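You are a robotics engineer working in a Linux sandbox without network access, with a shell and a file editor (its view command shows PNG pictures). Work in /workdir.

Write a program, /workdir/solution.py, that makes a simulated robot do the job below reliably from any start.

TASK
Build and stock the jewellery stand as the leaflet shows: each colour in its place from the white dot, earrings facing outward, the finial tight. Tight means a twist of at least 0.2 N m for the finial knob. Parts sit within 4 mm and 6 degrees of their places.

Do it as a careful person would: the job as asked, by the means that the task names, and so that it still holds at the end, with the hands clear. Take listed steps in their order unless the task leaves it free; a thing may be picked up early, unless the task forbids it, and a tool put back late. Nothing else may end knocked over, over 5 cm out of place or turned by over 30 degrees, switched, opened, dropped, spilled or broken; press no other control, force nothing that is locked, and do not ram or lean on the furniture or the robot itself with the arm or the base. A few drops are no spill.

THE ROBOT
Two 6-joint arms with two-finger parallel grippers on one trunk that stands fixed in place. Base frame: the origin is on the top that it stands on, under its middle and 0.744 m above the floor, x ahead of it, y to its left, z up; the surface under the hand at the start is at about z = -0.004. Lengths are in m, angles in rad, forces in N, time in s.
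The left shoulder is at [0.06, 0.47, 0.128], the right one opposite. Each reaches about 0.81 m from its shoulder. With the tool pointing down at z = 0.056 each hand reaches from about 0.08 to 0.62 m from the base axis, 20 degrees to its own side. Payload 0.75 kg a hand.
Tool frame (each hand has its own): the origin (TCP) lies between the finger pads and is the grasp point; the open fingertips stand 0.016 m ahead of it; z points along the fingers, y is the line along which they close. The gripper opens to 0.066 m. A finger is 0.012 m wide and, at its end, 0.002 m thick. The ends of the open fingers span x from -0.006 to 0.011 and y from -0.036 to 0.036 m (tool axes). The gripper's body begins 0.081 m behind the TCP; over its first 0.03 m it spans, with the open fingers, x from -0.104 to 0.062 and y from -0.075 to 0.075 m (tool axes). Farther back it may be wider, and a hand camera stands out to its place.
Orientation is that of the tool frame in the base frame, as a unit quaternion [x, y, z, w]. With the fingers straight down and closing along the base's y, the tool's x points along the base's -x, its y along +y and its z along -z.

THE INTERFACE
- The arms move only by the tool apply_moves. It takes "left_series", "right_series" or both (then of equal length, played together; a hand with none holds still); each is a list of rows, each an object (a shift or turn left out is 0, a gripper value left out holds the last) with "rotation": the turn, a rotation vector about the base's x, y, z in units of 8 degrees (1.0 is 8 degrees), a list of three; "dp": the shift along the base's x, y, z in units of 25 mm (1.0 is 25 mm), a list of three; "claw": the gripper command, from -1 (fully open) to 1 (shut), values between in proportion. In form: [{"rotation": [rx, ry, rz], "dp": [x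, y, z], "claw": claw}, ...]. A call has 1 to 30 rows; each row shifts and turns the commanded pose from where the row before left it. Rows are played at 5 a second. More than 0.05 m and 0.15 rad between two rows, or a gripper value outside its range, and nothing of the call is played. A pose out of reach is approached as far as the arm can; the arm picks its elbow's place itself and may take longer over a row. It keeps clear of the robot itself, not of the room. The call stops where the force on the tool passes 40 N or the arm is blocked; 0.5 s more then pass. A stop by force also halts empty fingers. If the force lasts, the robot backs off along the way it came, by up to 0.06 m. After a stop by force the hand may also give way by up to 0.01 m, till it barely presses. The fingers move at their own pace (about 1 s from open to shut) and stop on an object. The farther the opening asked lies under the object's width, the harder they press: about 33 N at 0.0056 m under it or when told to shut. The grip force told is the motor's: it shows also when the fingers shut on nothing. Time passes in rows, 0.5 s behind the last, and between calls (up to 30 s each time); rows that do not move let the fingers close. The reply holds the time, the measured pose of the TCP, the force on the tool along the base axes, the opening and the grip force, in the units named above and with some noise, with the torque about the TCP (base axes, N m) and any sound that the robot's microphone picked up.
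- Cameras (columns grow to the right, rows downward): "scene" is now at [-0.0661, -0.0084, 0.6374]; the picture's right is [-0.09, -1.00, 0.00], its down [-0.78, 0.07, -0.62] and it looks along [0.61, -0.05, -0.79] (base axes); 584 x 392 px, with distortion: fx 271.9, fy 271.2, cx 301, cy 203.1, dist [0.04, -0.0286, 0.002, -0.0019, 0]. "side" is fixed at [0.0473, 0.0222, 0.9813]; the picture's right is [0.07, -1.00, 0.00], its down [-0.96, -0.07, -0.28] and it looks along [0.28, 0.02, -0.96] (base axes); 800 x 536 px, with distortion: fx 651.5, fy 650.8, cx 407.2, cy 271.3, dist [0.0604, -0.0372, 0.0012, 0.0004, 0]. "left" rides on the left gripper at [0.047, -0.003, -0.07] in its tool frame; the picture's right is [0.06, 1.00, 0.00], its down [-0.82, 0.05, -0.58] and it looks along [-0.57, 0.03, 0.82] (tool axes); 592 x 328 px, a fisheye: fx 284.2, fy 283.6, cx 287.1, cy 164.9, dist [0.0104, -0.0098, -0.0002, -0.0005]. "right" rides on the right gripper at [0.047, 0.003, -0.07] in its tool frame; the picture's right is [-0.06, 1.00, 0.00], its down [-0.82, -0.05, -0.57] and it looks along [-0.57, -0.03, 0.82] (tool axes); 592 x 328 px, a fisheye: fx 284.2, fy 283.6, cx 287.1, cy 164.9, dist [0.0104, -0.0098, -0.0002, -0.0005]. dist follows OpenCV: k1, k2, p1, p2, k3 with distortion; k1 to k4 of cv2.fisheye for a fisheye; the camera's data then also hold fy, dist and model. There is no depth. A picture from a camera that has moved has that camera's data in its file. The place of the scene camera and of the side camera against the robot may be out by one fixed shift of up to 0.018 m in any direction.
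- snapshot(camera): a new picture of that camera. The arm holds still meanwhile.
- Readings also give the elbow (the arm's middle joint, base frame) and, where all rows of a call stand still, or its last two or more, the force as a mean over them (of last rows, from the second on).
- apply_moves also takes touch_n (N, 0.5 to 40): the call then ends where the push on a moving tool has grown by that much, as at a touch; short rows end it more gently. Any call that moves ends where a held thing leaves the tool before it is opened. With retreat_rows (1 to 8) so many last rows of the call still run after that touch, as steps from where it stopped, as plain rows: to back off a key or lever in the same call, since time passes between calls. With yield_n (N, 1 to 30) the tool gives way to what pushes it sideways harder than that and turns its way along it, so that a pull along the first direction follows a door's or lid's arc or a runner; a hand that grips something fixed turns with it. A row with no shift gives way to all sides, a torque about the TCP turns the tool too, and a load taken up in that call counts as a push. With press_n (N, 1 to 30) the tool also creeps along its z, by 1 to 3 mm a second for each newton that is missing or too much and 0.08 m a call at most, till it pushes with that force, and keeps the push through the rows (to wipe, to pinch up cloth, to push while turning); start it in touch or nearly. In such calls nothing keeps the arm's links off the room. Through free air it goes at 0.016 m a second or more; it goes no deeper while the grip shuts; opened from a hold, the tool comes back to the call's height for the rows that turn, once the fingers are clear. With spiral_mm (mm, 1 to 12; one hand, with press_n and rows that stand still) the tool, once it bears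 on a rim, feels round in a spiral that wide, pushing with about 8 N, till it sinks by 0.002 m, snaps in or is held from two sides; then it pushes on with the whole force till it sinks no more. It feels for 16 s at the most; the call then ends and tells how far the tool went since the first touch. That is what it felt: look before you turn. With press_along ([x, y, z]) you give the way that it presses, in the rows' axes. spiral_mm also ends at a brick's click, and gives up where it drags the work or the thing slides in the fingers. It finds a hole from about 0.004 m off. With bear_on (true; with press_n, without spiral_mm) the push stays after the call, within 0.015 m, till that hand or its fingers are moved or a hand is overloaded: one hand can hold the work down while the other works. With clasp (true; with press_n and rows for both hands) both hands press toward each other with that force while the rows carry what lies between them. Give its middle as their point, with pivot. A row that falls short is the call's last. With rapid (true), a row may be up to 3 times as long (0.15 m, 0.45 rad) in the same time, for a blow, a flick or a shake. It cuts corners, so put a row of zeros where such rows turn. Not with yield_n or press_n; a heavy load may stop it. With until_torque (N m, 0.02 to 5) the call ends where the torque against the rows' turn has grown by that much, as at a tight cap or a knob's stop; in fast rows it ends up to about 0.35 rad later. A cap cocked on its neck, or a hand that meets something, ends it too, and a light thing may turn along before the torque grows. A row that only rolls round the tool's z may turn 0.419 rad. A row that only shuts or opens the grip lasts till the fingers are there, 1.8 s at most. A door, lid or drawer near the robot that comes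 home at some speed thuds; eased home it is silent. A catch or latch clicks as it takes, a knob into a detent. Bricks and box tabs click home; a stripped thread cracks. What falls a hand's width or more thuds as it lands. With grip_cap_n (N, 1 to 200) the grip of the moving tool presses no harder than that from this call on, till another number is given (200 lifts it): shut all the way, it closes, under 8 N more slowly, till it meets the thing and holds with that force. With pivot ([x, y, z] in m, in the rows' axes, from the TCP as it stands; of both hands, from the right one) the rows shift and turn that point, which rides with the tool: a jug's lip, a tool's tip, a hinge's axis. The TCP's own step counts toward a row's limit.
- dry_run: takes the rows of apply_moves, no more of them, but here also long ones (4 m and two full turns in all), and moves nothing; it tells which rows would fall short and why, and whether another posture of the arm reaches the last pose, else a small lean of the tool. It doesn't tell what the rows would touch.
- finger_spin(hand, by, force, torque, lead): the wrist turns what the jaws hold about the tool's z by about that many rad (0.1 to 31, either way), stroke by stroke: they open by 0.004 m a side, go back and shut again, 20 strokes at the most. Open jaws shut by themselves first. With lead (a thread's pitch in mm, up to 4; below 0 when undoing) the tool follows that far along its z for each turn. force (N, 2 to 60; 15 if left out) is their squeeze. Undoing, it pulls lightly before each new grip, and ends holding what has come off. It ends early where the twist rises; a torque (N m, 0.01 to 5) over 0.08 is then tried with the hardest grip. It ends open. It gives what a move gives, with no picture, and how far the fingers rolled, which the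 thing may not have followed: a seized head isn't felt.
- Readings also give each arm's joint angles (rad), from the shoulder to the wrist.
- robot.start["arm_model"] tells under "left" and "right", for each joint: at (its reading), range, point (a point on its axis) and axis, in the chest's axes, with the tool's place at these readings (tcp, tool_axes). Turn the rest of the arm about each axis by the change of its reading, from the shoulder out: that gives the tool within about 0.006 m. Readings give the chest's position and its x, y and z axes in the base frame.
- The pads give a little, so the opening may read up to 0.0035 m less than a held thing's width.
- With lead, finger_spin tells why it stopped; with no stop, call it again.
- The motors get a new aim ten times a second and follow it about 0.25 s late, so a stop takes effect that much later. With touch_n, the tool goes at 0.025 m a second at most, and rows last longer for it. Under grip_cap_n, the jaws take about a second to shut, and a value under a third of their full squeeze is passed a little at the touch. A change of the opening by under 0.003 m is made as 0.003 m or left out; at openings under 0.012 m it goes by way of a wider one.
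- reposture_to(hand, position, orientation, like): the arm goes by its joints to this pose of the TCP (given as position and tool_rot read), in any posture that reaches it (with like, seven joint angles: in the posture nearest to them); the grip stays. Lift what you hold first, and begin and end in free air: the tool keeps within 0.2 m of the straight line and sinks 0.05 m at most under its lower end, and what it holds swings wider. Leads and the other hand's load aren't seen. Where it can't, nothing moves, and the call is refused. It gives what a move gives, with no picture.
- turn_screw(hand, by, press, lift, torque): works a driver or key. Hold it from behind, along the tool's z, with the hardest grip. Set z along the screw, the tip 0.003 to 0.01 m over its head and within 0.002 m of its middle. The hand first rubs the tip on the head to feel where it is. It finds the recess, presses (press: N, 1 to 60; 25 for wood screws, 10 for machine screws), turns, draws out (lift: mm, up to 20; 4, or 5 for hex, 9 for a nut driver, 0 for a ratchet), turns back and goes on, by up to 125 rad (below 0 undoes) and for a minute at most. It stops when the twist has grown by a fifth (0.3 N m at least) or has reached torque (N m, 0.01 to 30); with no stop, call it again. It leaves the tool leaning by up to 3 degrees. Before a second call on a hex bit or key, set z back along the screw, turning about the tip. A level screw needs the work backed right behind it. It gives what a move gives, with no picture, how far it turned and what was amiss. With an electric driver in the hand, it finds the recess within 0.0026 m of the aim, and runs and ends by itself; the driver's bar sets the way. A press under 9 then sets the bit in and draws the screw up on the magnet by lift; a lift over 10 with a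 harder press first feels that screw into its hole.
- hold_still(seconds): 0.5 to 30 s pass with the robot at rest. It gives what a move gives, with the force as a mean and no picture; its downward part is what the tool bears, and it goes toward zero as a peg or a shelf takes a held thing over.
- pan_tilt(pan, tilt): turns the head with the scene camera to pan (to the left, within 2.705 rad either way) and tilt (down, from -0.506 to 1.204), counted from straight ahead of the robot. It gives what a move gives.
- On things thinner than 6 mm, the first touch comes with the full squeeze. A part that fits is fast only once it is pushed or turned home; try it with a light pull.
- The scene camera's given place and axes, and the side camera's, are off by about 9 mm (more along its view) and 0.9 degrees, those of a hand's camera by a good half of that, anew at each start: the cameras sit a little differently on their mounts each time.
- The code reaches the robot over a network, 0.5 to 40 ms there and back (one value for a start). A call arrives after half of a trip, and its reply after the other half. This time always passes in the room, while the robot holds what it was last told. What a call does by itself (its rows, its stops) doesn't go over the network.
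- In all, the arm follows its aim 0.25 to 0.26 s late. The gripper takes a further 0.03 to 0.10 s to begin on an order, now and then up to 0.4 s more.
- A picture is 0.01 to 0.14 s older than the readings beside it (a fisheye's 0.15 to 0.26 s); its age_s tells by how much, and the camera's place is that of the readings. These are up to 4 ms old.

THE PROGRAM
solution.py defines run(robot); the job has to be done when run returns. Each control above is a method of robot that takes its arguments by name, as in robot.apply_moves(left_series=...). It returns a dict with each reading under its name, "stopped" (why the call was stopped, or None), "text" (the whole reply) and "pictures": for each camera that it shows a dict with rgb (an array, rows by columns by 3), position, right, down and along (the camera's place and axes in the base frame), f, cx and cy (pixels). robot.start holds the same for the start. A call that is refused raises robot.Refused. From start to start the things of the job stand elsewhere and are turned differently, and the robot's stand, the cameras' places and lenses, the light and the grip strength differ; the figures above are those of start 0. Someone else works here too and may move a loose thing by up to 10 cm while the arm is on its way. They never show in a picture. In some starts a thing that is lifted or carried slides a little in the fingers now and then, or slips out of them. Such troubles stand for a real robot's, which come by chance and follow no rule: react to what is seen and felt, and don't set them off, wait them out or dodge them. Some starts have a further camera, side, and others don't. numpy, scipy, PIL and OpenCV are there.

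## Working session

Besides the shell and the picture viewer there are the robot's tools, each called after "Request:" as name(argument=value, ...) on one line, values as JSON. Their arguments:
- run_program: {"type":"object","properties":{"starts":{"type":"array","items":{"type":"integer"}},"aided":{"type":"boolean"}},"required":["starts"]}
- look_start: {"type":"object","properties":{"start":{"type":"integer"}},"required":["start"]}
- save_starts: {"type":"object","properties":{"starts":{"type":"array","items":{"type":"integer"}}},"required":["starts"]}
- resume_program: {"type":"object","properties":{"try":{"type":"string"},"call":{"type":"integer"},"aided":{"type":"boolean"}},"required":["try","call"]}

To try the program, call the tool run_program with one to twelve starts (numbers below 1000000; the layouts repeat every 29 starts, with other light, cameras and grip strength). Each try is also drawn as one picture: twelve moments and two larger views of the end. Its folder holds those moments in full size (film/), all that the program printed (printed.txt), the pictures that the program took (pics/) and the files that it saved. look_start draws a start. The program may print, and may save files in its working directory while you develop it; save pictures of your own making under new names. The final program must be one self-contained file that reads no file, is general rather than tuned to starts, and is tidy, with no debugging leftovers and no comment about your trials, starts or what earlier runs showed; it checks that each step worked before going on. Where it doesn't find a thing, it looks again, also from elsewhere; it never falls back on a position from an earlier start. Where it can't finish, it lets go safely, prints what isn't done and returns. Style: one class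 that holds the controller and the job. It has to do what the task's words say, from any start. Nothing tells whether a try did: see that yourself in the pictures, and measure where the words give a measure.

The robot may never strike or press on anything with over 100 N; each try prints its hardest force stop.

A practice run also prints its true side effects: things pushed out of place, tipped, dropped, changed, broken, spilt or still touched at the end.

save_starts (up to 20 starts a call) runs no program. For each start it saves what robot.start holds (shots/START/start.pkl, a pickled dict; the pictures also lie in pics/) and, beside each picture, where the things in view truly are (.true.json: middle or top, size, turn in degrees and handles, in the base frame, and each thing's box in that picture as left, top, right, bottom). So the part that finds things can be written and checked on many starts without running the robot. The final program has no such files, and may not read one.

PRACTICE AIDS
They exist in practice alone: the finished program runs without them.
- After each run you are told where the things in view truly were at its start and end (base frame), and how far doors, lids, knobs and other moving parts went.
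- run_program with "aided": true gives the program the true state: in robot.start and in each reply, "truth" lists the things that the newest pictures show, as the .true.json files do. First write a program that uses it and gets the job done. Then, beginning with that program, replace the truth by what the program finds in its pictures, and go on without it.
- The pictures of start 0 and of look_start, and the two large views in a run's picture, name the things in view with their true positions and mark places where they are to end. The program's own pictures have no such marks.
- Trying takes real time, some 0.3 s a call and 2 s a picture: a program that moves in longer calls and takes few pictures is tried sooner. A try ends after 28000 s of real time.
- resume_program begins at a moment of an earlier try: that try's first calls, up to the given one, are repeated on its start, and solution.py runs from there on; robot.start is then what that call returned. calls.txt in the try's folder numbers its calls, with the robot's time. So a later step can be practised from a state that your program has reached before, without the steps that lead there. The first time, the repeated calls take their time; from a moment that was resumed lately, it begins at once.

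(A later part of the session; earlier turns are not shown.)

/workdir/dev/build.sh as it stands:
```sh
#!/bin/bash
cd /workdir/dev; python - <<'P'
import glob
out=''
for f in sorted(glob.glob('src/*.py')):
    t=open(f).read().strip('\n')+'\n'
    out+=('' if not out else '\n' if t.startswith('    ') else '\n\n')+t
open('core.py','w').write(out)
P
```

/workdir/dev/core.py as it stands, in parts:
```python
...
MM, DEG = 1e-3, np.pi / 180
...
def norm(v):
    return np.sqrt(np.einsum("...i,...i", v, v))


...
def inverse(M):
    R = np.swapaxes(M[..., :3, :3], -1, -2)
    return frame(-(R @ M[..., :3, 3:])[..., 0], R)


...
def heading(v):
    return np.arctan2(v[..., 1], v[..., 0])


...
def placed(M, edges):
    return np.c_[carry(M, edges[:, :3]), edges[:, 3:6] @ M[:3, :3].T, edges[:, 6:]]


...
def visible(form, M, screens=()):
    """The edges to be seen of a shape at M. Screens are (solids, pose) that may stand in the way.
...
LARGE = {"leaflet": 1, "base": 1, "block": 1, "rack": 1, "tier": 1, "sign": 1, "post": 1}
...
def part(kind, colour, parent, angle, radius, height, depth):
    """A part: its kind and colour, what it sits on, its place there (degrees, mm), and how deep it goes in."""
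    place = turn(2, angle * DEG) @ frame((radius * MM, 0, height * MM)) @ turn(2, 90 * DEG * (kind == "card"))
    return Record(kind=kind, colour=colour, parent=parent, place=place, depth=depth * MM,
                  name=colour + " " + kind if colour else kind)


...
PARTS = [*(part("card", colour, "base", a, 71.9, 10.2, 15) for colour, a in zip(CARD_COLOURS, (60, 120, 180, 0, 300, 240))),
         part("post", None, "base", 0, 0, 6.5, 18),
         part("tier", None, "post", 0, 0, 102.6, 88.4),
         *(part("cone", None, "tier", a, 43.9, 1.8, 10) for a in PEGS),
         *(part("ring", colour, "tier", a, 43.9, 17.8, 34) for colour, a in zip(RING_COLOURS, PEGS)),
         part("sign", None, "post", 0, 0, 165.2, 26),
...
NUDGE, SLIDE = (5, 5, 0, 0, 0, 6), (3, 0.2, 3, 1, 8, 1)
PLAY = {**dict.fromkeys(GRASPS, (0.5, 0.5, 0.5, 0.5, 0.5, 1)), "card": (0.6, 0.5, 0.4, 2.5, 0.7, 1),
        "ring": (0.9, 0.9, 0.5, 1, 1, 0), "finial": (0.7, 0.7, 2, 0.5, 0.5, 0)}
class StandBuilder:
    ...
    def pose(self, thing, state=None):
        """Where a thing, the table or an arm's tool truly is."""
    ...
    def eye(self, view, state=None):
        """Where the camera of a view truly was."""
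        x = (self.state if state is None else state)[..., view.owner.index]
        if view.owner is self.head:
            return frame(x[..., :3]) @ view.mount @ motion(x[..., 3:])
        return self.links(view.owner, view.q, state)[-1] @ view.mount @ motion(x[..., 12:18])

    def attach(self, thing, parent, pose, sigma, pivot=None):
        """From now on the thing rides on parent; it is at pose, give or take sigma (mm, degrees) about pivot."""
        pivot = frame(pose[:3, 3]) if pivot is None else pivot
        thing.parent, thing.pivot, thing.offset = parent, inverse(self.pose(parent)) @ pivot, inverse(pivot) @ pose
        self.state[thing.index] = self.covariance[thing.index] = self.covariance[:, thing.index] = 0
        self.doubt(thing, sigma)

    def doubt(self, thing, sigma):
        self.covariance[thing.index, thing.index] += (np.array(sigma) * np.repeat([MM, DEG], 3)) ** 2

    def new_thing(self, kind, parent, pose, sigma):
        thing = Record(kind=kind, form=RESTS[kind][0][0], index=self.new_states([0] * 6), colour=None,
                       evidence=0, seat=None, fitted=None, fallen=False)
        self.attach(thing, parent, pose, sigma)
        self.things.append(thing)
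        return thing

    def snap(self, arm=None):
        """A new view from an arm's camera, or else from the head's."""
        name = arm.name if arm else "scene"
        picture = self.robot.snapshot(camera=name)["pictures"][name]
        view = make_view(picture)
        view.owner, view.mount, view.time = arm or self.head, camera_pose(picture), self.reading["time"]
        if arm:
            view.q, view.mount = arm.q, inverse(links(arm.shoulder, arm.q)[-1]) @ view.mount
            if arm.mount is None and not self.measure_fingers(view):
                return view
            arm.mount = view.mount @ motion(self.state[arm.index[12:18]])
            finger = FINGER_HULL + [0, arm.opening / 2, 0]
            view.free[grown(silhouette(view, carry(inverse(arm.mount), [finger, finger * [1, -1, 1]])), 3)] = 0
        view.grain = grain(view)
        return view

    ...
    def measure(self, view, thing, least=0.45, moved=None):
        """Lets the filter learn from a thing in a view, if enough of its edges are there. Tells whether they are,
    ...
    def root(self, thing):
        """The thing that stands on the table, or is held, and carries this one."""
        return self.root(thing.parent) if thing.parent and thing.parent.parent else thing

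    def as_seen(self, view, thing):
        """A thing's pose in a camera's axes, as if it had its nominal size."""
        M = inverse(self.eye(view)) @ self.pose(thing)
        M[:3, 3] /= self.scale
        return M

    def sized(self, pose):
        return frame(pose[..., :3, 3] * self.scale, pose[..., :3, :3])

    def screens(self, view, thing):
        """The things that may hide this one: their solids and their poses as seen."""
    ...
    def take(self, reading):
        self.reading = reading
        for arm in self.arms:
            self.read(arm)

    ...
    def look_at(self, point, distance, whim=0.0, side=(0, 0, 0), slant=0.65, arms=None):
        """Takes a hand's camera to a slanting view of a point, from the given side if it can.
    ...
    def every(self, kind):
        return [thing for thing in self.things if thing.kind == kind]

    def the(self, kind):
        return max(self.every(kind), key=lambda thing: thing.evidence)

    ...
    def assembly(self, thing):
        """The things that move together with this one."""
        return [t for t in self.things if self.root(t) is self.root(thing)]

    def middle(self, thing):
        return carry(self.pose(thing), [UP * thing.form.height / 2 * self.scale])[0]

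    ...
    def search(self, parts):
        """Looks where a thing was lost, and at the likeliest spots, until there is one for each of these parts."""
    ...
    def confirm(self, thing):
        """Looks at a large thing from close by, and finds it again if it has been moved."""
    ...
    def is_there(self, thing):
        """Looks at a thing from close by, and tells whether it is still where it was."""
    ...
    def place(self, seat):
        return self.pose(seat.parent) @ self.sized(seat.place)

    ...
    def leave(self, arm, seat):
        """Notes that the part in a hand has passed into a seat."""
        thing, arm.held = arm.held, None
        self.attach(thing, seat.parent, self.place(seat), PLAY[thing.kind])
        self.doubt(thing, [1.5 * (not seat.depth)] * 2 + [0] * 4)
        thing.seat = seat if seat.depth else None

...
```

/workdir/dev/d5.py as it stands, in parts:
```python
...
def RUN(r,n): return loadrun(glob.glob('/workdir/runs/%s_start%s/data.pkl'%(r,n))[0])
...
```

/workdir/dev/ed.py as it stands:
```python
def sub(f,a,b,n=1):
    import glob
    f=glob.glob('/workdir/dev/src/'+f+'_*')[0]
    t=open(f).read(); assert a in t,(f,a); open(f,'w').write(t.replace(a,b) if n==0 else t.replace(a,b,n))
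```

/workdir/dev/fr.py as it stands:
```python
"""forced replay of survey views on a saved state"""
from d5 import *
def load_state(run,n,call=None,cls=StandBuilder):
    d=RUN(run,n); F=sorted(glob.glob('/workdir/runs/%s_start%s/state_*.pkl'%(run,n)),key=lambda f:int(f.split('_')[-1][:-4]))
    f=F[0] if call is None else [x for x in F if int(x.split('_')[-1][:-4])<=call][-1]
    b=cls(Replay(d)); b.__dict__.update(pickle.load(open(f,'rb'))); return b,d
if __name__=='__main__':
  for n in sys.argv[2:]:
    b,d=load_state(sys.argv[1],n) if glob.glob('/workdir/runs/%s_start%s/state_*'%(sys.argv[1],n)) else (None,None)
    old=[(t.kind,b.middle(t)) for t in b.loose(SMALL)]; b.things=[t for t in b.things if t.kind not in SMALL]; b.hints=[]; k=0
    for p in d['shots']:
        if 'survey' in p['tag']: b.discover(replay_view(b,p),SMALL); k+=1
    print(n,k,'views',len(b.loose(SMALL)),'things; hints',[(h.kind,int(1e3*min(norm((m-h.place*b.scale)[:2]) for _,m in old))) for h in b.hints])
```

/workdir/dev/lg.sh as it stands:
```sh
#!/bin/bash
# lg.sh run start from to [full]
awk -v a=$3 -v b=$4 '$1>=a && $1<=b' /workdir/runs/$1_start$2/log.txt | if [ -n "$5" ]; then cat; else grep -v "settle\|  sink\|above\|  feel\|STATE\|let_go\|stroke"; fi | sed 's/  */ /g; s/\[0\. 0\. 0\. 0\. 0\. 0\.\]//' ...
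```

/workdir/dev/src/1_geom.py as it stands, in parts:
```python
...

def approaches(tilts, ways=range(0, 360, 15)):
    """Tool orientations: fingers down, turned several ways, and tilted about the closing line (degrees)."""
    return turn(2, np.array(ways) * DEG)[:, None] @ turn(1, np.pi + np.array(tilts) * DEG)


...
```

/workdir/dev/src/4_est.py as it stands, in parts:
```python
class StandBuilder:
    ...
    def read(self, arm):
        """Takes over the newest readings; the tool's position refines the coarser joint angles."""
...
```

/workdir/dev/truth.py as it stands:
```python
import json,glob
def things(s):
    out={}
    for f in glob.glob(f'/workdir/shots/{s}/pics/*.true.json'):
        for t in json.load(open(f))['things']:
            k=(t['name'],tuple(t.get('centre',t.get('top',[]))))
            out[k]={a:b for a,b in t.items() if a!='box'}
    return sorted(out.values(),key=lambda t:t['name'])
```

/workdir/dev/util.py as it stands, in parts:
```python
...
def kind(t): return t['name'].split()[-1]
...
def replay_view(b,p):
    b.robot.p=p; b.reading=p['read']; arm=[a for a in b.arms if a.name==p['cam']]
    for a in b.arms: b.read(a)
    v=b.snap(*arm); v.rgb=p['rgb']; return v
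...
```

View /tmp/v/b.png

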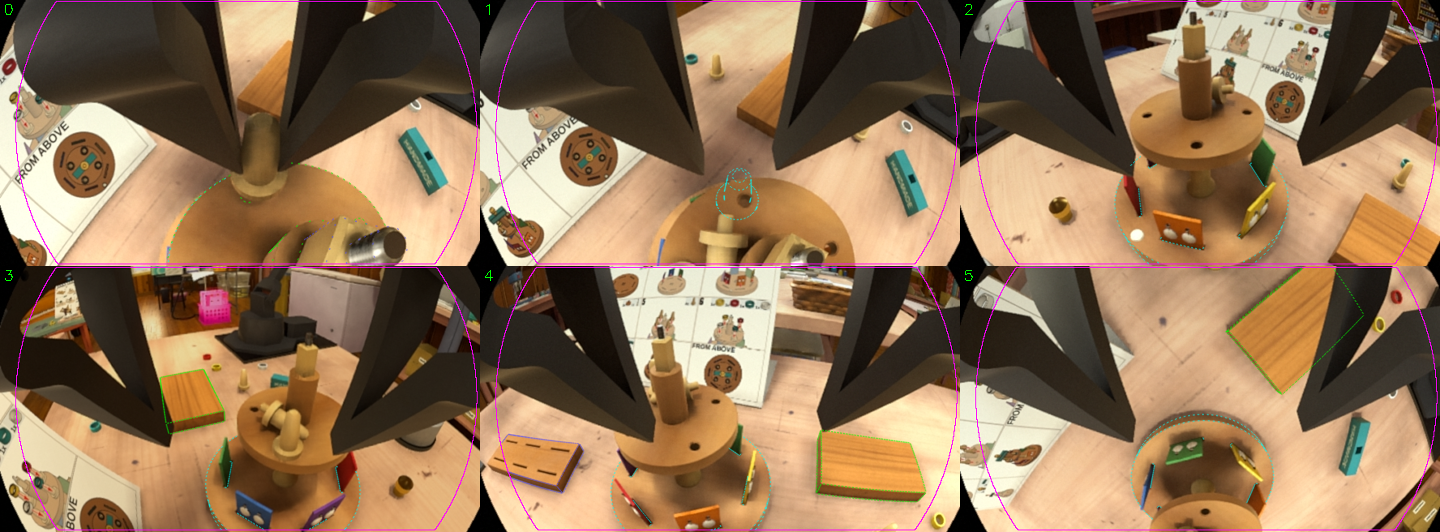

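```bash
cd /workdir/dev; ./lg.sh 039 60 325 498 full | grep -v "fingers\|above" | sed 's/t[0-9]* //; s/settle \[[^]]*\]/se/; s/sink \[[^]]*\]/si/; s/feel \[[^]]*\]/fe/' | awk 'NR<45 || NR>66' | head -110
```

```text
325 see card 0.81 len197 sur1.9 [ 0.4 -0.5 0.2 1.7 -0.9 -0.1] #86
325 STATE post
327 see post 0.64/0.72 len493 sur0.7 MOVED [-0.3 -0.6 -0.2 -0. 0. 17.9] #87
327 PICK post None left tilt 10 w12 h158
329 see post 0.74/0.74 len391 sur0.8 [ 0.1 0.2 -0.1 0. 0. -2.1] #88
330 se F [ 0. -0. 3.] o24.5 
331 se F [ 2. -2. 0.] o24.5 
332 se F [-1. 1. -0.] o24.5 
333 se F [ 2. -2. 2.] o24.5 
334 se F [ 4. -3. 1.] o24.5 
335 see post 0.76/0.77 len487 sur1.7 [-0.5 0.5 -0.1 -0. 0. 0. ] #89
336 se F [ 0. -0. 2.] o24.5 
337 se F [ 0. -0. 3.] o24.5 
338 se F [-4. 2. -1.] o24.5 
339 se F [ 3. -3. -0.] o24.5 
340 se F [ 0. -0. -2.] o24.5 
341 see post 0.76 len664 sur1.4 [ 0.2 -0.1 -0.3 -0. -0. 0.2] #90
344 INSERT 0.018000000000000002
345 see post 0.64/0.68 len370 sur0.6 [-0.1 -0.7 0.1 -0.3 0. -0.1] #91
345 see base 0.70/0.71 len402 sur0.5 [ 0.2 -0.4 0. -0. -0. -0. ] #91
346 fe F [-4. 9. -5.] o10.2 rel [ 1.3 -0.4 64.9] tilt 0.5
347 fe F [ 4. -10. 2.] o10.2 rel [-0.7 0.9 21. ] tilt 0.5
348 see base 0.74/0.75 len383 sur0.7 [ 0. 0.2 0.2 0. -0. 0. ] #92
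349 se F [ 5. -10. 3.] o10.2 rel [-0.8 0.7 18.5] tilt 0.3
350 se F [ 3. -8. 1.] o10.2 rel [-0.4 -0.1 18.6] tilt 0.2
351 si F [ 5. -10. 2.] o10.2 rel [-0.6 0.1 11. ] tilt 0.3
352 si F [ 4. -7. 2.] o10.2 rel [-0.3 0.2 8. ] tilt 0.3
353 si F [ 4. -8. 2.] o10.2 rel [-0.8 0.7 3.1] tilt 0.5
354 si F [ 4. -7. 5.] o10.2 rel [-0.5 0. 3. ] tilt 0.1
355 si F [-1. 3. 8.] o10.2 rel [-0.1 -1.8 2.9] tilt 0.4
356 si F [-2. 5. -1.] o10.2 rel [ 0.3 -1.5 3.5] tilt 0.2
357 si F [ 2. -2. 9.] o10.2 rel [ 0.8 -1.9 3.3] tilt 0.3
358 fe F [-3. 7. -4.] o10.2 rel [ 0.7 -3.1 24.8] tilt 0.7
359 se F [ 0. -1. 1.] o10.2 rel [-1.1 1.7 21.8] tilt 0.2
360 se F [-3. 6. -2.] o10.2 rel [-0.4 -0.7 21.7] tilt 0.3
361 si F [ 4. -8. 2.] o10.2 rel [-0. -1.9 18. ] tilt 0.4
362 si F [ 4. -10. 2.] o10.2 rel [-0.6 -1.8 13.2] tilt 0.4
363 si F [ 4. -9. 2.] o10.2 rel [-0.8 -1. 6.7] tilt 0.3
364 si F [ 3. -7. 6.] o10.2 rel [-0.4 -1.8 3.3] tilt 0.4
365 si F [ 2. -5. 12.] o10.2 rel [ 0.3 -3.4 3.2] tilt 0.8
366 si F [ 1. -1. 5.] o10.2 rel [ 0.3 -3.4 3.2] tilt 0.8
367 si F [ 1. -1. 5.] o10.2 rel [ 0.3 -3.4 3.2] tilt 0.8
368 fe F [-3. 7. -3.] o10.2 rel [ 0.6 -3.2 24. ] tilt 1.0
369 se F [-3. 7. -3.] o10.2 rel [ 0.2 -0.6 24. ] tilt 0.6
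391 STATE post
394 see base 0.72/0.74 len751 sur0.9 [ 0.6 -0.1 -0.3 -0. -0.1 -0. ] #93
394 HANDOVER
397 see post 0.16/0.78 len368 sur1.1 MOVED [-2.4 13.3 -2.3 5. 0.9 -0.1] #94
400 see post 0.66/0.55 len523 sur0.9 [ 3.4 0.7 1.2 0.2 -0.7 -0.1] #95
400 ear 0.90
400 ear 1.15
402 see post 0.74/0.76 len466 sur0.9 [ 0. 1. -0.3 0.7 -0.2 -1.6] #96
402 ear 1.46
404 INSERT 0.018000000000000002
405 see post 0.66/0.66 len245 sur0.8 [-3. -1.1 -0.8 -0.1 0.9 0.5] #97
405 see base 0.68/0.69 len461 sur0.4 [ 0.2 -0.2 0.3 0. -0. -0. ] #97
406 fe F [-4. 7. -4.] o10.2 rel [ 0.3 -0.1 64.3] tilt 0.3
407 fe F [ 4. -9. 2.] o10.2 rel [-0.4 1.5 20.9] tilt 1.0
408 see base 0.72/0.75 len460 sur0.8 [-0.2 0.1 0.2 -0. -0. 0. ] #98
409 se F [ 4. -8. 2.] o10.2 rel [ 0.3 1.2 18.1] tilt 0.7
410 se F [ 4. -8. 2.] o10.2 rel [ 0. 1. 18.1] tilt 0.7
411 se F [ 4. -8. 2.] o10.2 rel [ 0.6 1. 18.2] tilt 0.4
412 se F [ 4. -8. 2.] o10.2 rel [-2. -1. 20.] tilt 0.3
413 se F [-1. 1. -1.] o10.2 rel [-1.3 0. 20.3] tilt 0.2
414 se F [-1. 1. -1.] o10.2 rel [-1.3 0. 20.3] tilt 0.2
415 se F [-2. 6. -3.] o10.2 rel [ 0. -0.6 21.4] tilt 0.3
416 si F [ 2. -3. 2.] o10.2 rel [ 0.4 -0.3 21.4] tilt 0.3
417 si F [ 3. -6. 2.] o10.2 rel [ 0.9 -0.8 19.8] tilt 0.4
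418 si F [ 3. -5. 4.] o10.2 rel [ 1.2 -1.2 19.7] tilt 0.5
419 si F [ 2. -6. 2.] o10.2 rel [ 1.1 -1.5 16.2] tilt 0.5
420 si F [ 3. -6. 2.] o10.2 rel [ 0.8 -0.7 14.1] tilt 0.4
421 si F [ 0. -1. 1.] o10.2 rel [ 0.4 -0.7 10.9] tilt 0.4
422 si F [ 2. -4. 2.] o10.2 rel [ 0. -0.9 7.1] tilt 0.4
423 si F [ 2. -5. 4.] o10.2 rel [ 0.8 -1. 3.4] tilt 0.5
424 si F [ 3. -5. 11.] o10.2 rel [ 1.4 -3.9 3.1] tilt 1.0
425 si F [ 0. -1. 8.] o10.2 rel [ 1.4 -3.8 3.1] tilt 1.0
426 si F [ 0. -1. 6.] o10.2 rel [ 0.7 -3.5 3.1] tilt 0.9
427 fe F [ 0. -0. -3.] o10.2 rel [ 1.3 -3.9 24.4] tilt 1.0
428 se F [-3. 6. -3.] o10.2 rel [ 2.4 -1.2 27.2] tilt 0.7
429 se F [-0. 0. 1.] o10.2 rel [-1. -1.3 24.5] tilt 0.4
430 se F [ 0. -1. 2.] o10.2 rel [-0.4 -0.5 24. ] tilt 0.3
431 si F [ 2. -4. 2.] o10.2 rel [-1.2 -0.3 20.3] tilt 0.3
432 si F [ 3. -6. 6.] o10.2 rel [-0.8 -2.3 17.9] tilt 0.6
433 si F [ 2. -5. 2.] o10.2 rel [-0.9 -0.6 14.7] tilt 0.4
434 si F [ 1. -3. 2.] o10.2 rel [-0.8 -0.8 10.8] tilt 0.4
435 si F [ 2. -3. 4.] o10.2 rel [-0.7 -0.8 7.8] tilt 0.4
436 si F [-0. -0. 1.] o10.2 rel [-0.3 -0.5 4.4] tilt 0.4
437 si F [-0. 1. 3.] o10.2 rel [-0. -0.6 3.6] tilt 0.4
438 si F [0. 0. 4.] o10.2 rel [ 0.1 -0.9 3.5] tilt 0.5
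439 si F [ 2. -3. 9.] o10.2 rel [ 0.3 -3.6 3.2] tilt 0.9
440 si F [ 1. -2. 9.] o10.2 rel [ 0.7 -4.5 3.2] tilt 1.0
441 fe F [-0. 1. -3.] o10.2 rel [ 2.7 -3.7 22.6] tilt 0.9
442 se F [-3. 6. -3.] o10.2 rel [ 0.5 0.4 24.7] tilt 0.2
443 se F [ 0. -1. 2.] o10.2 rel [ 0.4 -0.2 23.2] tilt 0.1
444 se F [ 3. -6. 2.] o10.2 rel [-2.1 0.7 20.2] tilt 0.3
445 se F [ 1. -3. -1.] o10.2 rel [-0.4 1. 20.1] tilt 0.2
446 si F [ 1. -4. 8.] o10.2 rel [ 0.7 -2.6 20.1] tilt 0.7
447 si F [-1. 1. 7.] o10.2 rel [ 0.2 -2.2 20. ] tilt 0.6
448 fe F [-2. 4. -3.] o10.2 rel [ 1.7 -3.3 23.9] tilt 0.9
449 se F [-4. 7. -3.] o10.2 rel [ 0.9 -2.7 22.9] tilt 0.4
450 se F [ 1. -2. 1.] o10.2 rel [ 1.2 -0.4 20.6] tilt 0.2
451 se F [-0. 1. -1.] o10.2 rel [-0.1 0.1 20.9] tilt 0.2
452 se F [-0. 0. -1.] o10.2 rel [ 0.1 0.1 20.9] tilt 0.1
453 si F [ 3. -6. 9.] o10.2 rel [ 0.2 -3.3 19.8] tilt 0.5
454 si F [-1. 0. 7.] o10.2 rel [ 0.3 -4. 19.7] tilt 0.7
455 si F [ 2. -6. 12.] o10.2 rel [ 0.2 -3.9 19.7] tilt 0.7
456 fe F [-1. 3. -2.] o10.2 rel [ 1.2 -3.4 23.4] tilt 0.6
457 se F [ 3. -7. 4.] o10.2 rel [-0.1 0.8 20. ] tilt 0.0
458 si F [ 3. -6. 10.] o10.2 rel [ 0.8 -2.8 19.7] tilt 0.8
459 si F [-0. -1. 7.] o10.2 rel [ 0.7 -2.8 19.6] tilt 0.8
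```

```bash
cd /workdir/dev; for n in 118 120 125 30; do echo "== $n"; grep "stroke\|see sign\|fingers 2[34]" ../runs/039_start$n/log.txt | tail -32 | sed 's/  */ /g' | awk '/stroke/{match($0,/F \[[^]]*\]/); s=substr($0,RSTART+3,RLENGTH-4); n=split(s,a," "); printf "%s(%d) ",$NF,a[3]} /fingers/{printf "| "} /see sign/{x=$0; sub(/ *\] #.*/,"",x); n=split(x,b," "); printf "<%s> ",b[n]}'; echo; done
```

```text
== 118
0.04(0) 0.03(0) 0.06(0) 0.03(0) 0.02(0) 0.02(0) 0.04(-1) | 0.05(4) 0.04(0) 0.04(0) 0.06(0) 0.08(0) 0.04(0) 0.06(2) 0.00(1) 0.09(0) 0.00(0) | 0.15(4) 0.16(0) 0.28(2) <-16.> 0.18(1) <-0.8> 0.33(6) <-0.5> 0.32(12) <-1.4> 0.32(6) <0.> <-5.5> 
== 120
0.04(0) 0.03(0) 0.06(0) 0.07(0) 0.12(0) 0.01(5) 0.06(4) 0.07(4) 0.04(4) 0.04(-3) 0.02(0) 0.07(0) 0.06(0) 0.03(0) 0.05(0) 0.06(6) 0.07(5) 0.05(5) 0.20(5) 0.28(6) <-4.3> 0.25(8) <-0.2> 0.38(10) <-0.5> 0.43(10) <-0.4> 0.25(0) <0.> 0.38(3) <0.> <-2.2> 
== 125
0.05(4) 0.02(5) 0.04(0) 0.05(0) 0.08(0) 0.04(0) 0.04(0) | 0.05(6) 0.08(5) 0.10(5) 0.04(4) 0.02(4) 0.02(0) 0.03(0) 0.10(0) 0.02(0) 0.07(0) | 0.12(4) 0.23(4) 0.27(4) <-3.8> 0.37(5) <-0.1> 0.41(9) <-0.1> 0.46(8) <-0.8> 0.32(5) <-6.1> <-2.1> 
== 30
0.06(0) 0.04(6) 0.05(5) 0.04(5) 0.02(4) 0.03(4) 0.03(0) 0.04(0) 0.03(0) 0.07(0) 0.01(2) 0.08(6) 0.05(5) 0.05(4) 0.05(5) 0.04(5) 0.06(0) 0.07(0) 0.04(0) 0.02(1) 0.06(0) 0.14(6) 0.24(6) 0.42(7) <-3.5> 0.44(6) <-3.2> 0.31(6) <-2.> 0.45(6) <-0.1> <-2.7> 
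```

```bash
cd /workdir/dev; for n in 30 117 119 120 121 125 126 136; do echo "== $n"; grep "see \(base\|tier\|rack\).*MOVED" ../runs/039_start$n/log.txt | sed 's/  */ /g' | cut -c1-100; done; python - <<'P'
import glob,re,collections,numpy as np
out=collections.defaultdict(list); fin=collections.defaultdict(list)
for f in sorted(glob.glob('../runs/03[5-9]_start*/log.txt')):
    L=open(f).read().split('\n'); seq=[]
    for i,l in enumerate(L):
        if 'PICK' in l: kind=l.split()[3]
        if 'INSERT' in l: depth=float(l.split()[-1])*970
        m=re.search(r'(\w+) +(STOP )?\[.*F \[(.*?)\].*rel \[(.*?)\]',l)
        if not m: continue
        w,F,z=m.group(1),float(m.group(3).split()[2]),float(m.group(4).split()[2])
        if w=='settle': seq=[(z,F)]
        elif w=='sink': seq.append((z,F))
        elif len(seq)>1:
            if kind!='card' and any(a[0]>max(depth-4,1.2) and b[0]<a[0]-.8 and b[1]>7.5 for a,b in zip(seq,seq[1:])) and seq[-1][0]<depth-4: out[kind].append((f[8:20],w,' '.join('%.0f/%.0f'%s for s in seq[:9])))
            if seq[-1][0]<depth-4: fin[kind].append(seq[-1][0])
            seq=[]
for k,v in out.items():
    for x in v: print(k,x)
for k,v in fin.items(): print(k,len(v),np.sort(v)[-12:])
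P
```

```text
== 30
341 t706 see base 0.82/0.90 len50 sur1.1 MOVED [-1.3 1.1 0. 0. 0. 0.2] #99
419 t858 see tier 0.70/0.78 len625 sur2.0 MOVED [-0.6 0.9 0.2 -0.1 -0. -1.2] #113
502 t994 see tier 0.70/0.85 len440 sur1.3 MOVED [-0.3 0.2 0.1 -0. 0.1 -0.9] #135
538 t1060 see base 0.69/0.76 len251 sur1.3 MOVED [-0.6 -0.7 -0.1 0. -0. 0. ] #143
656 t1263 see tier 0.50/0.62 len214 sur0.5 MOVED [ 0.6 -0.7 -0. -0. -0. -0. ] #171
== 117
447 t901 see base 0.61/0.69 len302 sur1.1 MOVED [ 0.7 0.4 -0.6 -0.1 0. 1.2] #127
481 t955 see base 0.77/0.89 len110 sur1.1 MOVED [-0.7 -0.5 -0. -0. -0. -0. ] #135
640 t1223 see tier 0.76/0.83 len126 sur1.8 MOVED [-1.3 1.4 -0.1 -0. -0. -0. ] #170
== 119
401 t771 see tier 0.61/0.67 len476 sur0.3 MOVED [-0. 0. 0.1 0. 0. 1.9] #104
476 t898 see base 0.66/0.75 len118 sur0.4 MOVED [-0.8 -0.1 -0. 0. 0. -1.5] #124
479 t901 see base 0.67/0.75 len172 sur0.6 MOVED [ 1.7 -0. -0.1 -0. 0. 0.3] #125
561 t1045 see tier 0.54/0.60 len385 sur1.8 MOVED [-0.8 -0.1 0.1 0. -0. -0. ] #145
564 t1048 see base 0.67/0.75 len274 sur2.0 MOVED [ 0.9 -0.1 -0.2 -0. 0. -1.1] #146
589 t1087 see tier 0.43/0.60 len118 sur0.4 MOVED [ 0.8 0.7 0.1 0. -0. -0. ] #152
592 t1091 see base 0.78/0.84 len197 sur2.1 MOVED [-1.3 -0.6 -0.1 -0. 0. 0. ] #153
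617 t1138 see tier 0.63/0.70 len215 sur1.2 MOVED [ 0.7 0.2 0. 0. 0. -0. ] #159
== 120
469 t914 see tier 0.73/0.83 len477 sur1.4 MOVED [ 0.2 -0.4 0. 0. -0. -2.5] #125
502 t964 see base 0.60/0.66 len459 sur1.0 MOVED [-0.4 0.5 -0. -0. -0. 3.6] #133
689 t1270 see base 0.75/0.82 len210 sur0.5 MOVED [ 0.4 0.4 -0.1 -0. -0. -2.1] #174
== 121
367 t695 see base 0.67/0.78 len113 sur0.3 MOVED [-0.2 -0.5 -0. -0. -0. -0.9] #94
418 t783 see base 0.74/0.81 len169 sur0.6 MOVED [-0.1 0.7 -0.1 -0. -0. 2.5] #108
459 t852 see base 0.58/0.65 len146 sur0.8 MOVED [-0.8 0.8 0. -0. -0. -3.4] #114
459 t852 see tier 0.74/0.81 len320 sur1.8 MOVED [ 0.6 -1. -0.7 0. 0.1 3.7] #114
462 t855 see tier 0.66/0.74 len363 sur0.9 MOVED [ 0.1 -0.2 0. 0. -0. 4.6] #115
583 t1090 see base 0.54/0.60 len142 sur0.6 MOVED [-0.4 0.8 0. 0. -0. 0.5] #151
615 t1145 see base 0.73/0.79 len188 sur1.0 MOVED [-0.4 0.9 -0. -0. 0. 0. ] #159
== 125
451 t877 see tier 0.68/0.77 len381 sur1.6 MOVED [ 0.6 -0.3 0.1 0. -0. -1.1] #122
566 t1070 see tier 0.68/0.74 len358 sur0.9 MOVED [ 0.3 0.2 -0. -0. -0. -3.4] #151
== 126
441 t914 see base 0.61/0.77 len148 sur1.1 MOVED [ 0.8 -0.1 0. 0. 0. 1.1] #123
497 t1015 see tier 0.60/0.68 len478 sur1.1 MOVED [-0.4 0.2 0.3 0.1 -0. 2.2] #137
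622 t1244 see base 0.78/0.84 len205 sur1.1 MOVED [-0.7 0.2 -0.1 -0. -0. -0. ] #165
== 136
483 t889 see base 0.64/0.76 len274 sur1.2 MOVED [ 0.3 1.2 -0.8 -0. 0.1 0.8] #125
cone ('037_start115', 'let_go', '15/1 10/3 8/7 6/15 1/3 -0/7')
cone ('039_start126', 'let_go', '14/-0 9/3 8/8 8/9 3/5 0/6')
cone ('039_start60/', 'let_go', '12/1 9/8 7/10 6/9 4/9 3/11 3/9 3/9 2/13')
card 207 [ 5.3  5.7  6.1  7.4  7.5  7.6  7.6  8.1  8.5  9.1  9.7 10. ]
post 26 [0.7 1.  1.1 1.1 1.1 1.3 2.1 2.6 3.1 3.2 3.2 3.3]
tier 22 [0.8 0.8 0.8 0.9 0.9 0.9 1.  1.  1.1 1.2 1.5 1.7]
cone 84 [1.  1.  1.1 1.1 1.1 1.1 1.1 1.2 1.2 1.5 2.2 2.7]
ring 80 [1.  1.  1.  1.  1.1 1.1 1.1 1.2 1.2 1.3 1.5 1.5]
sign 20 [0.9 0.9 0.9 0.9 0.9 0.9 0.9 0.9 1.2 1.2 1.3 1.4]
```

```bash
cd /workdir/dev; grep -n "def replay_view" -A14 util.py; grep -n "def tpose" -A6 util.py; grep -n "def kind" -A4 util.py; cat d5.py | head -20; python - <<'P'
from d5 import *
d=RUN('039','121')
for k in (113,114,115,116): 
    p=d['shots'][k]; print(p['tag'],p['call'],[(t['name'] if 'name' in t else list(t)[:3],t['centre'],t['yaw']) for t in p['truth'] if kind(t) in('base','tier')])
P
```

```text
26:def replay_view(b,p):
27-    b.robot.p=p; b.reading=p['read']; arm=[a for a in b.arms if a.name==p['cam']]
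28-    for a in b.arms: b.read(a)
29-    v=b.snap(*arm); v.rgb=p['rgb']; return v
30-LINK_MASS = np.array([0, 0.79, 0.32, 0.41, 0.115, 0.6])
31-LINK_CENTRE = np.array([[0, 0, 0], [0, 0, 208], [0, 0, 105], [0, 0, -48], [0, 0, 45], [-22, 0, -100]]) * MM
32-GIVE = np.array([0, 0.04, 0.15, 0.5, 0.35, 0]) * DEG
33-def weight_torque(shoulder, q):
34-    F = np.array(links(shoulder, q))
35-    centres = carry(F, LINK_CENTRE[:, None])[:, 0]
36-    return np.array([F[j, :3, AXES[j]] @ np.cross(LINK_MASS[j:] @ (centres[j:] - F[j, :3, 3]), -9.81 * UP)
37-                     for j in range(6)])
38-AXES=[2,1,1,2,1,2]
5:def tpose(t):
6-    return frame([t['centre'][0],t['centre'][1],t['foot_top_z'][0]])@turn(2,t['yaw']*DEG)
7-def kind(t): return t['name'].split()[-1]
8-def rel(b,v,t):
9-    M=inverse(b.eye(v))@b.pose(t); M[:3,3]/=b.scale; return M
10-def draw(v,items,size=400,crop=True,pad=14):
11-    U=[];N=[]
7:def kind(t): return t['name'].split()[-1]
8-def rel(b,v,t):
9-    M=inverse(b.eye(v))@b.pose(t); M[:3,3]/=b.scale; return M
10-def draw(v,items,size=400,crop=True,pad=14):
11-    U=[];N=[]
from util import *
from truth import things
import glob,time,sys
class Lazy(dict):
    def __missing__(s,k):
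        if k!='rgb': raise KeyError(k)
        return cv2.imread(s['file'])[...,::-1].copy()
def RUN(r,n): return loadrun(glob.glob('/workdir/runs/%s_start%s/data.pkl'%(r,n))[0])
def loadrun(f):
    d=pickle.load(open(f,'rb'))
    F=sorted(glob.glob(f.replace('data.pkl','pics/*.png')),key=lambda x:int(x.split('/')[-1].split('_')[0]))[-len(d['shots']):]
    d['shots']=[Lazy(p,file=x) for p,x in zip(d['shots'],F)]
    return d
class B(StandBuilder):
    def note(s,v,f): print('%s %d %d;'%(f.kind[:2],f.share*100,f.so*100),end=' '); return super().note(v,f)
if __name__=='__main__':
  ims=[]
  for f in sorted(glob.glob('/workdir/runs/01[12]*/data.pkl')):
    n=int(f.split('start')[1].split('/')[0]); d=loadrun(f); b=B(Replay(d)); t0=time.time()
    v=replay_view(b,d['shots'][0]); S=b.discover(v,LARGE); print(n,'%.1f'%(time.time()-t0))
work/fit_all/persist/fit_next/pick/snap 454 [('jewellery stand base', [0.284, 0.121, 0.01], -22.0), ('ring tier', [0.284, 0.121, 0.136], 160.0)]
work/fit_all/persist/fit_next/bring/insert/feel/snap 458 [('jewellery stand base', [0.284, 0.121, 0.01], -22.0), ('ring tier', [0.284, 0.121, 0.136], 160.0)]
work/fit_all/persist/fit_next/bring/insert/feel/snap 461 [('jewellery stand base', [0.284, 0.121, 0.01], -22.0), ('ring tier', [0.284, 0.121, 0.136], 160.0)]
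work/fit_all/persist/fit_next/bring/insert/snap 471 [('jewellery stand base', [0.284, 0.121, 0.01], -22.0), ('ring tier', [0.284, 0.121, 0.136], 159.0)]
```

```bash
cd /workdir/dev; cat > s1.py <<'P'
"""replay of the sight views: yaw error of base and tier against truth"""
from fr import *
import core
def states(run,n):
    F=sorted(glob.glob('/workdir/runs/%s_start%s/state_*.pkl'%(run,n)),key=lambda f:int(f.split('_')[-1][:-4]))
    return [(int(f.split('_')[-1][:-4]),f) for f in F]
class Old(StandBuilder):
    def look(s,view,t):
        guides = [t for t in s.assembly(t) if t.kind in LARGE]
        results = [s.measure(view, guide, 0.5, NUDGE) for guide in guides if guide.kind != "post"]
        for guide in guides:
            if guide.kind == "post": s.measure(view, guide, 0.5)
        return True in results or False not in results
class New(StandBuilder):
    def look(s,view,t): return s.sight(view,t)
def replay(run,n,cls,kick=None,upto=None):
    S=states(run,n); b,d=load_state(run,n,S[1][0],cls); out=[]; held=None; k=0; rng=np.random.default_rng(1)
    b.things=[t for t in b.things if t.kind in('base','trunk','neck','leaflet')]
    for c in range(S[1][0],len(d['calls'])):
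        x=d['calls'][c]
        if upto and c>upto or 'tighten' in x[3] and not upto: break
        if x[0]!='snapshot': b.take(x[2]); continue
        p=d['shots'][x[2]]; F=p.get('fits',[])
        if x[3].endswith('feel/snap') and any(f[0]=='base' for f in F):
            v=replay_view(b,p)
            if F[0][0] not in [t.kind for t in b.things if t.kind in LARGE and t is not held]:
                M=b.eye(v)@b.sized(F[0][1])
                if held is None: held=b.new_thing(F[0][0],v.owner,M,[.1]*6)
                b.attach(held,v.owner,M,[.1]*6)
                if kick: b.state[b.the('base').index]+=np.array(kick)*np.repeat([MM,DEG],3)*rng.normal(size=6)
            ok=b.look(v,b.the('base')); e=[c,ok is not False]
            for kd,per in(('base',60),('tier',90)):
                T=[t for t in p['truth'] if kind(t)==kd]; t=[t for t in b.every(kd) if t is not held]
                e+=[(heading(b.pose(t[0])[:,0])/DEG-T[0]['yaw']+per/2)%per-per/2,*(b.pose(t[0])[:2,3]-T[0]['centre'][:2])*1e3] if t and T else [np.nan]*3
            out.append(e)
        elif x[3].endswith('insert/snap') and held:
            v=replay_view(b,p); M=b.eye(v)@b.sized(F[0][1])
            seat=min((b.seat(q) for q in PARTS if q.kind==held.kind),key=lambda s:norm((b.place(s)-M)[:3,3]))
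            if F[0][3]:
                v.owner.held=held; b.leave(v.owner,seat); b.measure(v,held); held.fitted=True
            else: b.things.pop(); break
            held=None
    return np.array(out),b,d
RUNS=[('039',n) for n in (30,60,117,118,119,120,121,125,126,136)]+[('038',n) for n in (60,92,97)]
if __name__=='__main__':
    cls=eval(sys.argv[1]); kick=eval(sys.argv[2]) if sys.argv[2:] else None; A=[]; t0=time.time()
    for run,n in RUNS:
        o=replay(run,n,cls,kick)[0]; e=o[:,2:]-np.nanmedian(o[:,2:5],0)[[0,1,2,0,1,2]]; A.append(e)
        print(n,len(o),'bad',int((1-o[:,1]).sum()),'max',np.nanmax(abs(e),0).round(1),end=' | ')
    A=np.vstack(A); print('\nrms',np.sqrt(np.nanmean(A**2,0)),'p95',np.nanpercentile(abs(A),95,0),'%.0fs'%(time.time()-t0))
P
python - <<'P'
from ed import sub
sub('7','''    def sight(self, view, seat):
        """Measures the large things that a seat belongs to. Tells whether those in view are in their place."""
        guides = [t for t in self.assembly(seat.parent) if t.kind in LARGE]
        results = [self.measure(view, guide, 0.5, NUDGE) for guide in guides if guide.kind != "post"]
        for guide in guides:
            if guide.kind == "post":
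                self.measure(view, guide, 0.5)
        return True in results or False not in results

''','')
sub('7','if not self.sight(view, seat):','if self.sight(view, seat.parent) is False:')
sub('7','self.sight(self.snap(arm), seat)','self.sight(self.snap(arm), seat.parent)')
sub('6','''    def relocate(self, thing):''','''    def whole(self, view, thing):
        """A stand-in for a thing together with all that it carries, made of the edges that a view can show."""
        M = inverse(self.as_seen(view, thing))
        edges = [placed(M @ A, visible(t.form, A, self.screens(view, t)))
                 for t in self.assembly(thing) for A in [self.as_seen(view, t)]]
        form = Record(solids=np.zeros((0, 5)), edges=np.vstack(edges), flanks=np.zeros((0, 8)), crease=1)
        return Record(**{**vars(thing), "kind": "whole", "form": form})

    def sight(self, view, thing, least=0.45, moved=NUDGE, play=0.4):
        """Measures all that moves together with a thing: as a whole, which may have moved, and then part by part.

        Tells whether it is there. The large parts may have turned on each other by about play degrees."""
        if thing is not self.table:
            there = self.measure(view, self.whole(view, self.root(thing)), least, moved)
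            for member in self.assembly(thing):
                self.doubt(member, np.array([0.3, 0.3, 0, 0, 0, play]) * (member.kind in LARGE))
            for member in sorted(self.assembly(thing) if there else (), key=lambda t: -t.form.radius):
                self.measure(view, member, 0.5)
            return there

    def relocate(self, thing):''')
sub('6','''            M = self.as_seen(view, thing)
            edges = [placed(inverse(M) @ A, visible(t.form, A, self.screens(view, t)))
                     for t in self.assembly(thing) for A in [self.as_seen(view, t)]]
            whole = Record(solids=np.zeros((0, 5)), edges=np.vstack(edges), flanks=np.zeros((0, 8)), crease=1)
''','''            M, whole = self.as_seen(view, thing), self.whole(view, thing).form
''')
sub('4','spread, self.screens(view, thing), self.rng)','spread, () if thing.kind == "whole" else self.screens(view, thing), self.rng)')
P
./build.sh; export OPENBLAS_NUM_THREADS=1; (python s1.py Old > /tmp/a.txt 2>&1 & python s1.py New > /tmp/b.txt 2>&1; wait); cat /tmp/a.txt /tmp/b.txt
```

```text
30 26 bad 0 max [1.5 0.9 0.8 1.4 1.  0.5] | 60 26 bad 0 max [7.  1.1 1.  6.5 0.8 1. ] | 117 26 bad 0 max [3.2 0.2 0.5 4.1 0.7 0.8] | 118 40 bad 0 max [1.1 0.9 0.7 1.6 0.7 0.4] | 119 36 bad 0 max [0.9 0.4 0.7 1.  0.6 1.2] | 120 38 bad 0 max [2.5 0.5 1.1 1.5 0.8 0.1] | 121 36 bad 0 max [1.7 0.3 0.2 2.2 0.6 1.2] | 125 36 bad 0 max [0.  0.2 0.1 2.3 0.4 0.6] | 126 36 bad 0 max [2.7 0.5 1.  2.5 0.5 0.9] | 136 36 bad 0 max [2.1 1.  1.2 2.3 0.6 0.7] | 60 40 bad 0 max [0.8 0.8 0.5 0.7 0.9 0.6] | 92 36 bad 0 max [1.4 0.4 0.7 1.6 1.1 0.9] | 97 36 bad 0 max [2.  1.1 0.6 1.9 1.4 0.9] | 
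rms [0.74 0.36 0.36 0.99 0.47 0.45] p95 [1.63 1.   0.98 1.85 0.96 0.93] 65s
30 26 bad 0 max [1.2 0.8 1.2 1.1 1.  0.3] | 60 26 bad 0 max [0.4 0.7 0.9 0.8 0.6 0.8] | 117 26 bad 0 max [2.1 0.8 0.9 1.9 1.8 1.3] | 118 40 bad 0 max [1.  0.5 0.6 0.9 0.7 0.4] | 119 36 bad 0 max [0.4 0.4 0.4 0.7 0.6 0.9] | 120 38 bad 0 max [0.9 0.6 0.8 1.2 0.7 0.4] | 121 36 bad 0 max [1.7 1.3 1.  1.  0.5 1.2] | 125 36 bad 0 max [0.9 0.7 1.6 2.2 0.6 1.1] | 126 36 bad 0 max [0.4 0.5 0.7 0.8 0.7 1. ] | 136 36 bad 0 max [0.8 1.1 0.8 1.4 0.5 0.6] | 60 40 bad 0 max [0.3 0.7 0.9 0.9 0.7 0.2] | 92 36 bad 0 max [0.8 0.4 0.3 0.8 0.7 0.8] | 97 36 bad 0 max [0.7 0.9 0.4 1.6 0.7 1.3] | 
rms [0.36 0.35 0.39 0.59 0.42 0.52] p95 [0.8  0.73 0.75 1.12 0.74 1.09] 101s
```

```bash
cd /workdir/dev; export OPENBLAS_NUM_THREADS=1; for k in "(3,3,0,0,0,3)" "(.7,.7,0,0,0,1)"; do (python s1.py Old "$k" > /tmp/a.txt 2>&1 & python s1.py New "$k" > /tmp/b.txt 2>&1; wait); tail -n1 /tmp/a.txt; cat /tmp/b.txt; done
```

```text
rms [2.16 1.69 1.61 2.59 1.44 1.58] p95 [4.93 3.49 3.45 5.67 3.35 3.49] 65s
30 26 bad 1 max [4.5 2.3 2.9 4.7 1.8 3. ] | 60 26 bad 0 max [2.  2.1 1.4 1.5 1.2 1.6] | 117 26 bad 0 max [2.2 1.9 3.4 1.9 1.  3.4] | 118 40 bad 0 max [3.4 1.7 2.5 5.1 1.  1. ] | 119 36 bad 0 max [1.3 2.2 2.3 1.2 1.7 2.2] | 120 38 bad 0 max [2.2 5.1 4.  1.4 4.7 1.9] | 121 36 bad 0 max [2.6 3.8 5.3 1.4 4.2 2.7] | 125 36 bad 0 max [1.5 2.1 1.6 3.3 1.5 1.6] | 126 36 bad 0 max [0.9 2.8 2.8 0.9 2.7 2.5] | 136 36 bad 0 max [1.  1.4 2.  1.5 1.3 2.2] | 60 40 bad 0 max [1.2 2.7 3.  0.9 1.6 0.7] | 92 36 bad 0 max [2.1 4.7 4.2 1.1 4.4 3.3] | 97 36 bad 0 max [1.1 3.2 2.7 2.1 2.1 2.3] | 
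rms [0.75 1.33 1.22 0.89 1.28 1.29] p95 [1.55 2.69 2.54 1.44 2.69 2.54] 98s
rms [1.79 0.91 1.   1.97 0.88 0.73] p95 [3.8  1.97 1.98 4.54 1.66 1.36] 62s
30 26 bad 0 max [1.4 1.8 1.9 0.9 1.7 1. ] | 60 26 bad 0 max [0.9 1.3 2.9 0.7 1.6 1.5] | 117 26 bad 0 max [1.9 1.7 1.6 1.8 1.1 1. ] | 118 40 bad 1 max [1.6 2.4 2.4 2.1 1.  0.7] | 119 36 bad 0 max [0.8 2.  0.9 1.2 1.1 0.8] | 120 38 bad 0 max [1.6 1.3 2.  1.6 1.2 0.6] | 121 36 bad 0 max [3.  1.8 3.1 1.2 1.3 1.3] | 125 36 bad 0 max [0.7 1.8 1.6 2.4 1.2 2. ] | 126 36 bad 0 max [0.6 2.6 1.9 0.8 1.  0.9] | 136 36 bad 0 max [1.1 1.9 1.1 1.6 0.5 0.6] | 60 40 bad 0 max [0.7 2.  2.2 0.6 1.8 0.7] | 92 36 bad 0 max [1.8 3.4 2.4 1.  1.1 1.7] | 97 36 bad 0 max [0.9 1.5 1.1 1.8 0.9 1.4] | 
rms [0.58 0.85 0.9  0.68 0.65 0.59] p95 [1.   1.73 1.91 1.36 1.23 1.28] 96s
```

```bash
cd /workdir/dev; python - <<'P'
from ed import sub
sub('6','''        if thing is not self.table:
            there = self.measure(view, self.whole(view, self.root(thing)), least, moved)
            for member in self.assembly(thing):
                self.doubt(member, np.array([0.3, 0.3, 0, 0, 0, play]) * (member.kind in LARGE))
            for member in sorted(self.assembly(thing) if there else (), key=lambda t: -t.form.radius):
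                self.measure(view, member, 0.5)
            return there
''','''        members = sorted(self.assembly(thing), key=lambda member: -member.form.radius)
        if len(members) < 2:
            return self.measure(view, thing, least, moved) if members else None
        there = self.measure(view, self.whole(view, self.root(thing)), least - 0.08, moved)
        for member in members:
            self.doubt(member, np.array([0.3, 0.3, 0, 0, 0, play]) * (member.kind in LARGE))
        for member in members if there else ():
            self.measure(view, member, 0.5)
        return there
''')
sub('6','least=0.45, moved=NUDGE, play=0.4','least=0.5, moved=NUDGE, play=0.4')
sub('6','if self.measure(view, thing, 0.55 - 0.02 * attempt, (8, 8, 0, 0, 0, 12)):','if self.sight(view, thing, 0.55 - 0.02 * attempt, (8, 8, 0, 0, 0, 12), play=2):')
sub('7','''        self.doubt(self.the("base"), NUDGE)
        self.sight(self.look_at(self.middle(self.the("tier")), 0.24), finial.seat)
''','''        self.confirm(self.the("base"))
''')
sub('7','''        if not self.measure(self.snap(arm), thing) and not self.is_there(thing):''','''        view = self.snap(arm)
        self.sight(view, seat.parent)
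        if not self.measure(view, thing) and not self.is_there(thing):''')
P
./build.sh; cat > s2.py <<'P'
from s1 import *
class V(StandBuilder):
    def match(s,v,t):
        f=super().match(v,t)
        if t.kind=='whole': print('W%.2f'%f.share,end=' ')
        s.f=f; return f
for n in (30,117,118,119,120,121,125,126,136):
    L=open('/workdir/runs/039_start%d/log.txt'%n).read().split('\n'); c0=int([l for l in L if 'STATE tighten' in l][0].split()[0])
    b,d=load_state('039',n,c0,V); print(n,end=': ')
    def err(p): print([int(round((heading(b.pose(b.the(kind(t)))[:,0])/DEG-t['yaw']+15)%30-15)) for t in p['truth'] if kind(t) in('base','tier','sign')],end=' ')
    for c in range(c0,len(d['calls'])):
        x=d['calls'][c]
        if 'fit_all' in x[3]: break
        if x[0]!='snapshot': b.take(x[2]); continue
        p=d['shots'][x[2]]; F=p.get('fits',[]); v=replay_view(b,p)
        if 'approach' in x[3]: b.doubt(b.the('finial'),[.3,.3,.5,0,0,0]); b.measure(v,b.the('finial'),.27,NUDGE)
        elif 'stroke' in x[3]: b.measure(v,b.the('sign'),.5,(1,1,0,0,0,7))
        elif x[3].endswith('tighten/look_at/snap') or 'confirm' in x[3]: err(p); b.sight(v,b.the('base'),.55,(8,8,0,0,0,12),2); err(p)
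        else:
            M=b.eye(v)@b.sized(F[0][1]); t=min(b.every(F[0][0]),key=lambda t:norm((b.pose(t)-M)[:3,3])); b.doubt(t,PLAY[t.kind]); b.measure(v,t); print(t.kind[:2]+'%d'%(100*b.f.share),end=' ')
    print()
P
python s2.py
```

```text
30: [-2, 0, 0] W0.62 W0.64 [0, 1, 0] fi71 ca88 ca86 ca88 ca87 ca82 ca86 ri78 ri62 co59 ri75 co75 co71 ri82 co74 
117: [-2, 2, 1] W0.58 W0.58 [0, 1, 1] fi69 ca76 ca83 ca83 ca87 ca74 ca84 ri76 ri67 co63 co76 ri68 co68 ri71 co69 
118: [-4, 0, 0] W0.56 W0.59 [0, -1, 0] fi80 ri57 ca81 ca73 [0, -1, 0] W0.51 W0.53 [0, -1, 0] ca87 ca77 ca81 ca81 ca92 ri71 ri68 ri68 co75 co54 [0, -1, 0] W0.65 W0.66 [0, -1, 0] co64 co70 co78 
119: [-3, 0, -1] W0.44 W0.46 [-3, 0, -1] fi69 ca87 ca71 ca77 ca83 ca86 ca82 ri65 co69 ri68 co72 co67 ri83 ri72 co76 
120: [9, 12, 11] W0.23 W0.48 [9, 12, 11] fi41 ca15 ca51 ca0 ca30 ca54 ri62 co64 ri68 ri69 co74 co63 ri72 co68 
121: [-4, 0, -2] W0.62 W0.62 [0, 0, -1] fi76 ri65 ca84 ca83 ca87 ca87 ca91 ca84 ri66 ri82 ri65 co62 co64 co67 co75 
125: [-4, -1, -1] W0.60 W0.60 [-1, -1, 0] fi83 ca81 ca87 ca87 ca85 ca88 ca92 co76 ri75 ri57 co77 ri80 co73 ri81 co69 
126: [-4, -1, -1] W0.55 W0.57 [-1, 1, 1] fi72 ca85 ca89 ca79 ca78 ca81 ca89 co60 co58 ri61 ri68 co72 ri63 ri73 co65 
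136: [-3, -2, -1] W0.58 W0.61 [0, -1, 0] fi76 ca82 ca79 ca84 ca86 ca84 ca89 ri67 co47 ri81 ri76 co69 ri67 co67 co58 
```

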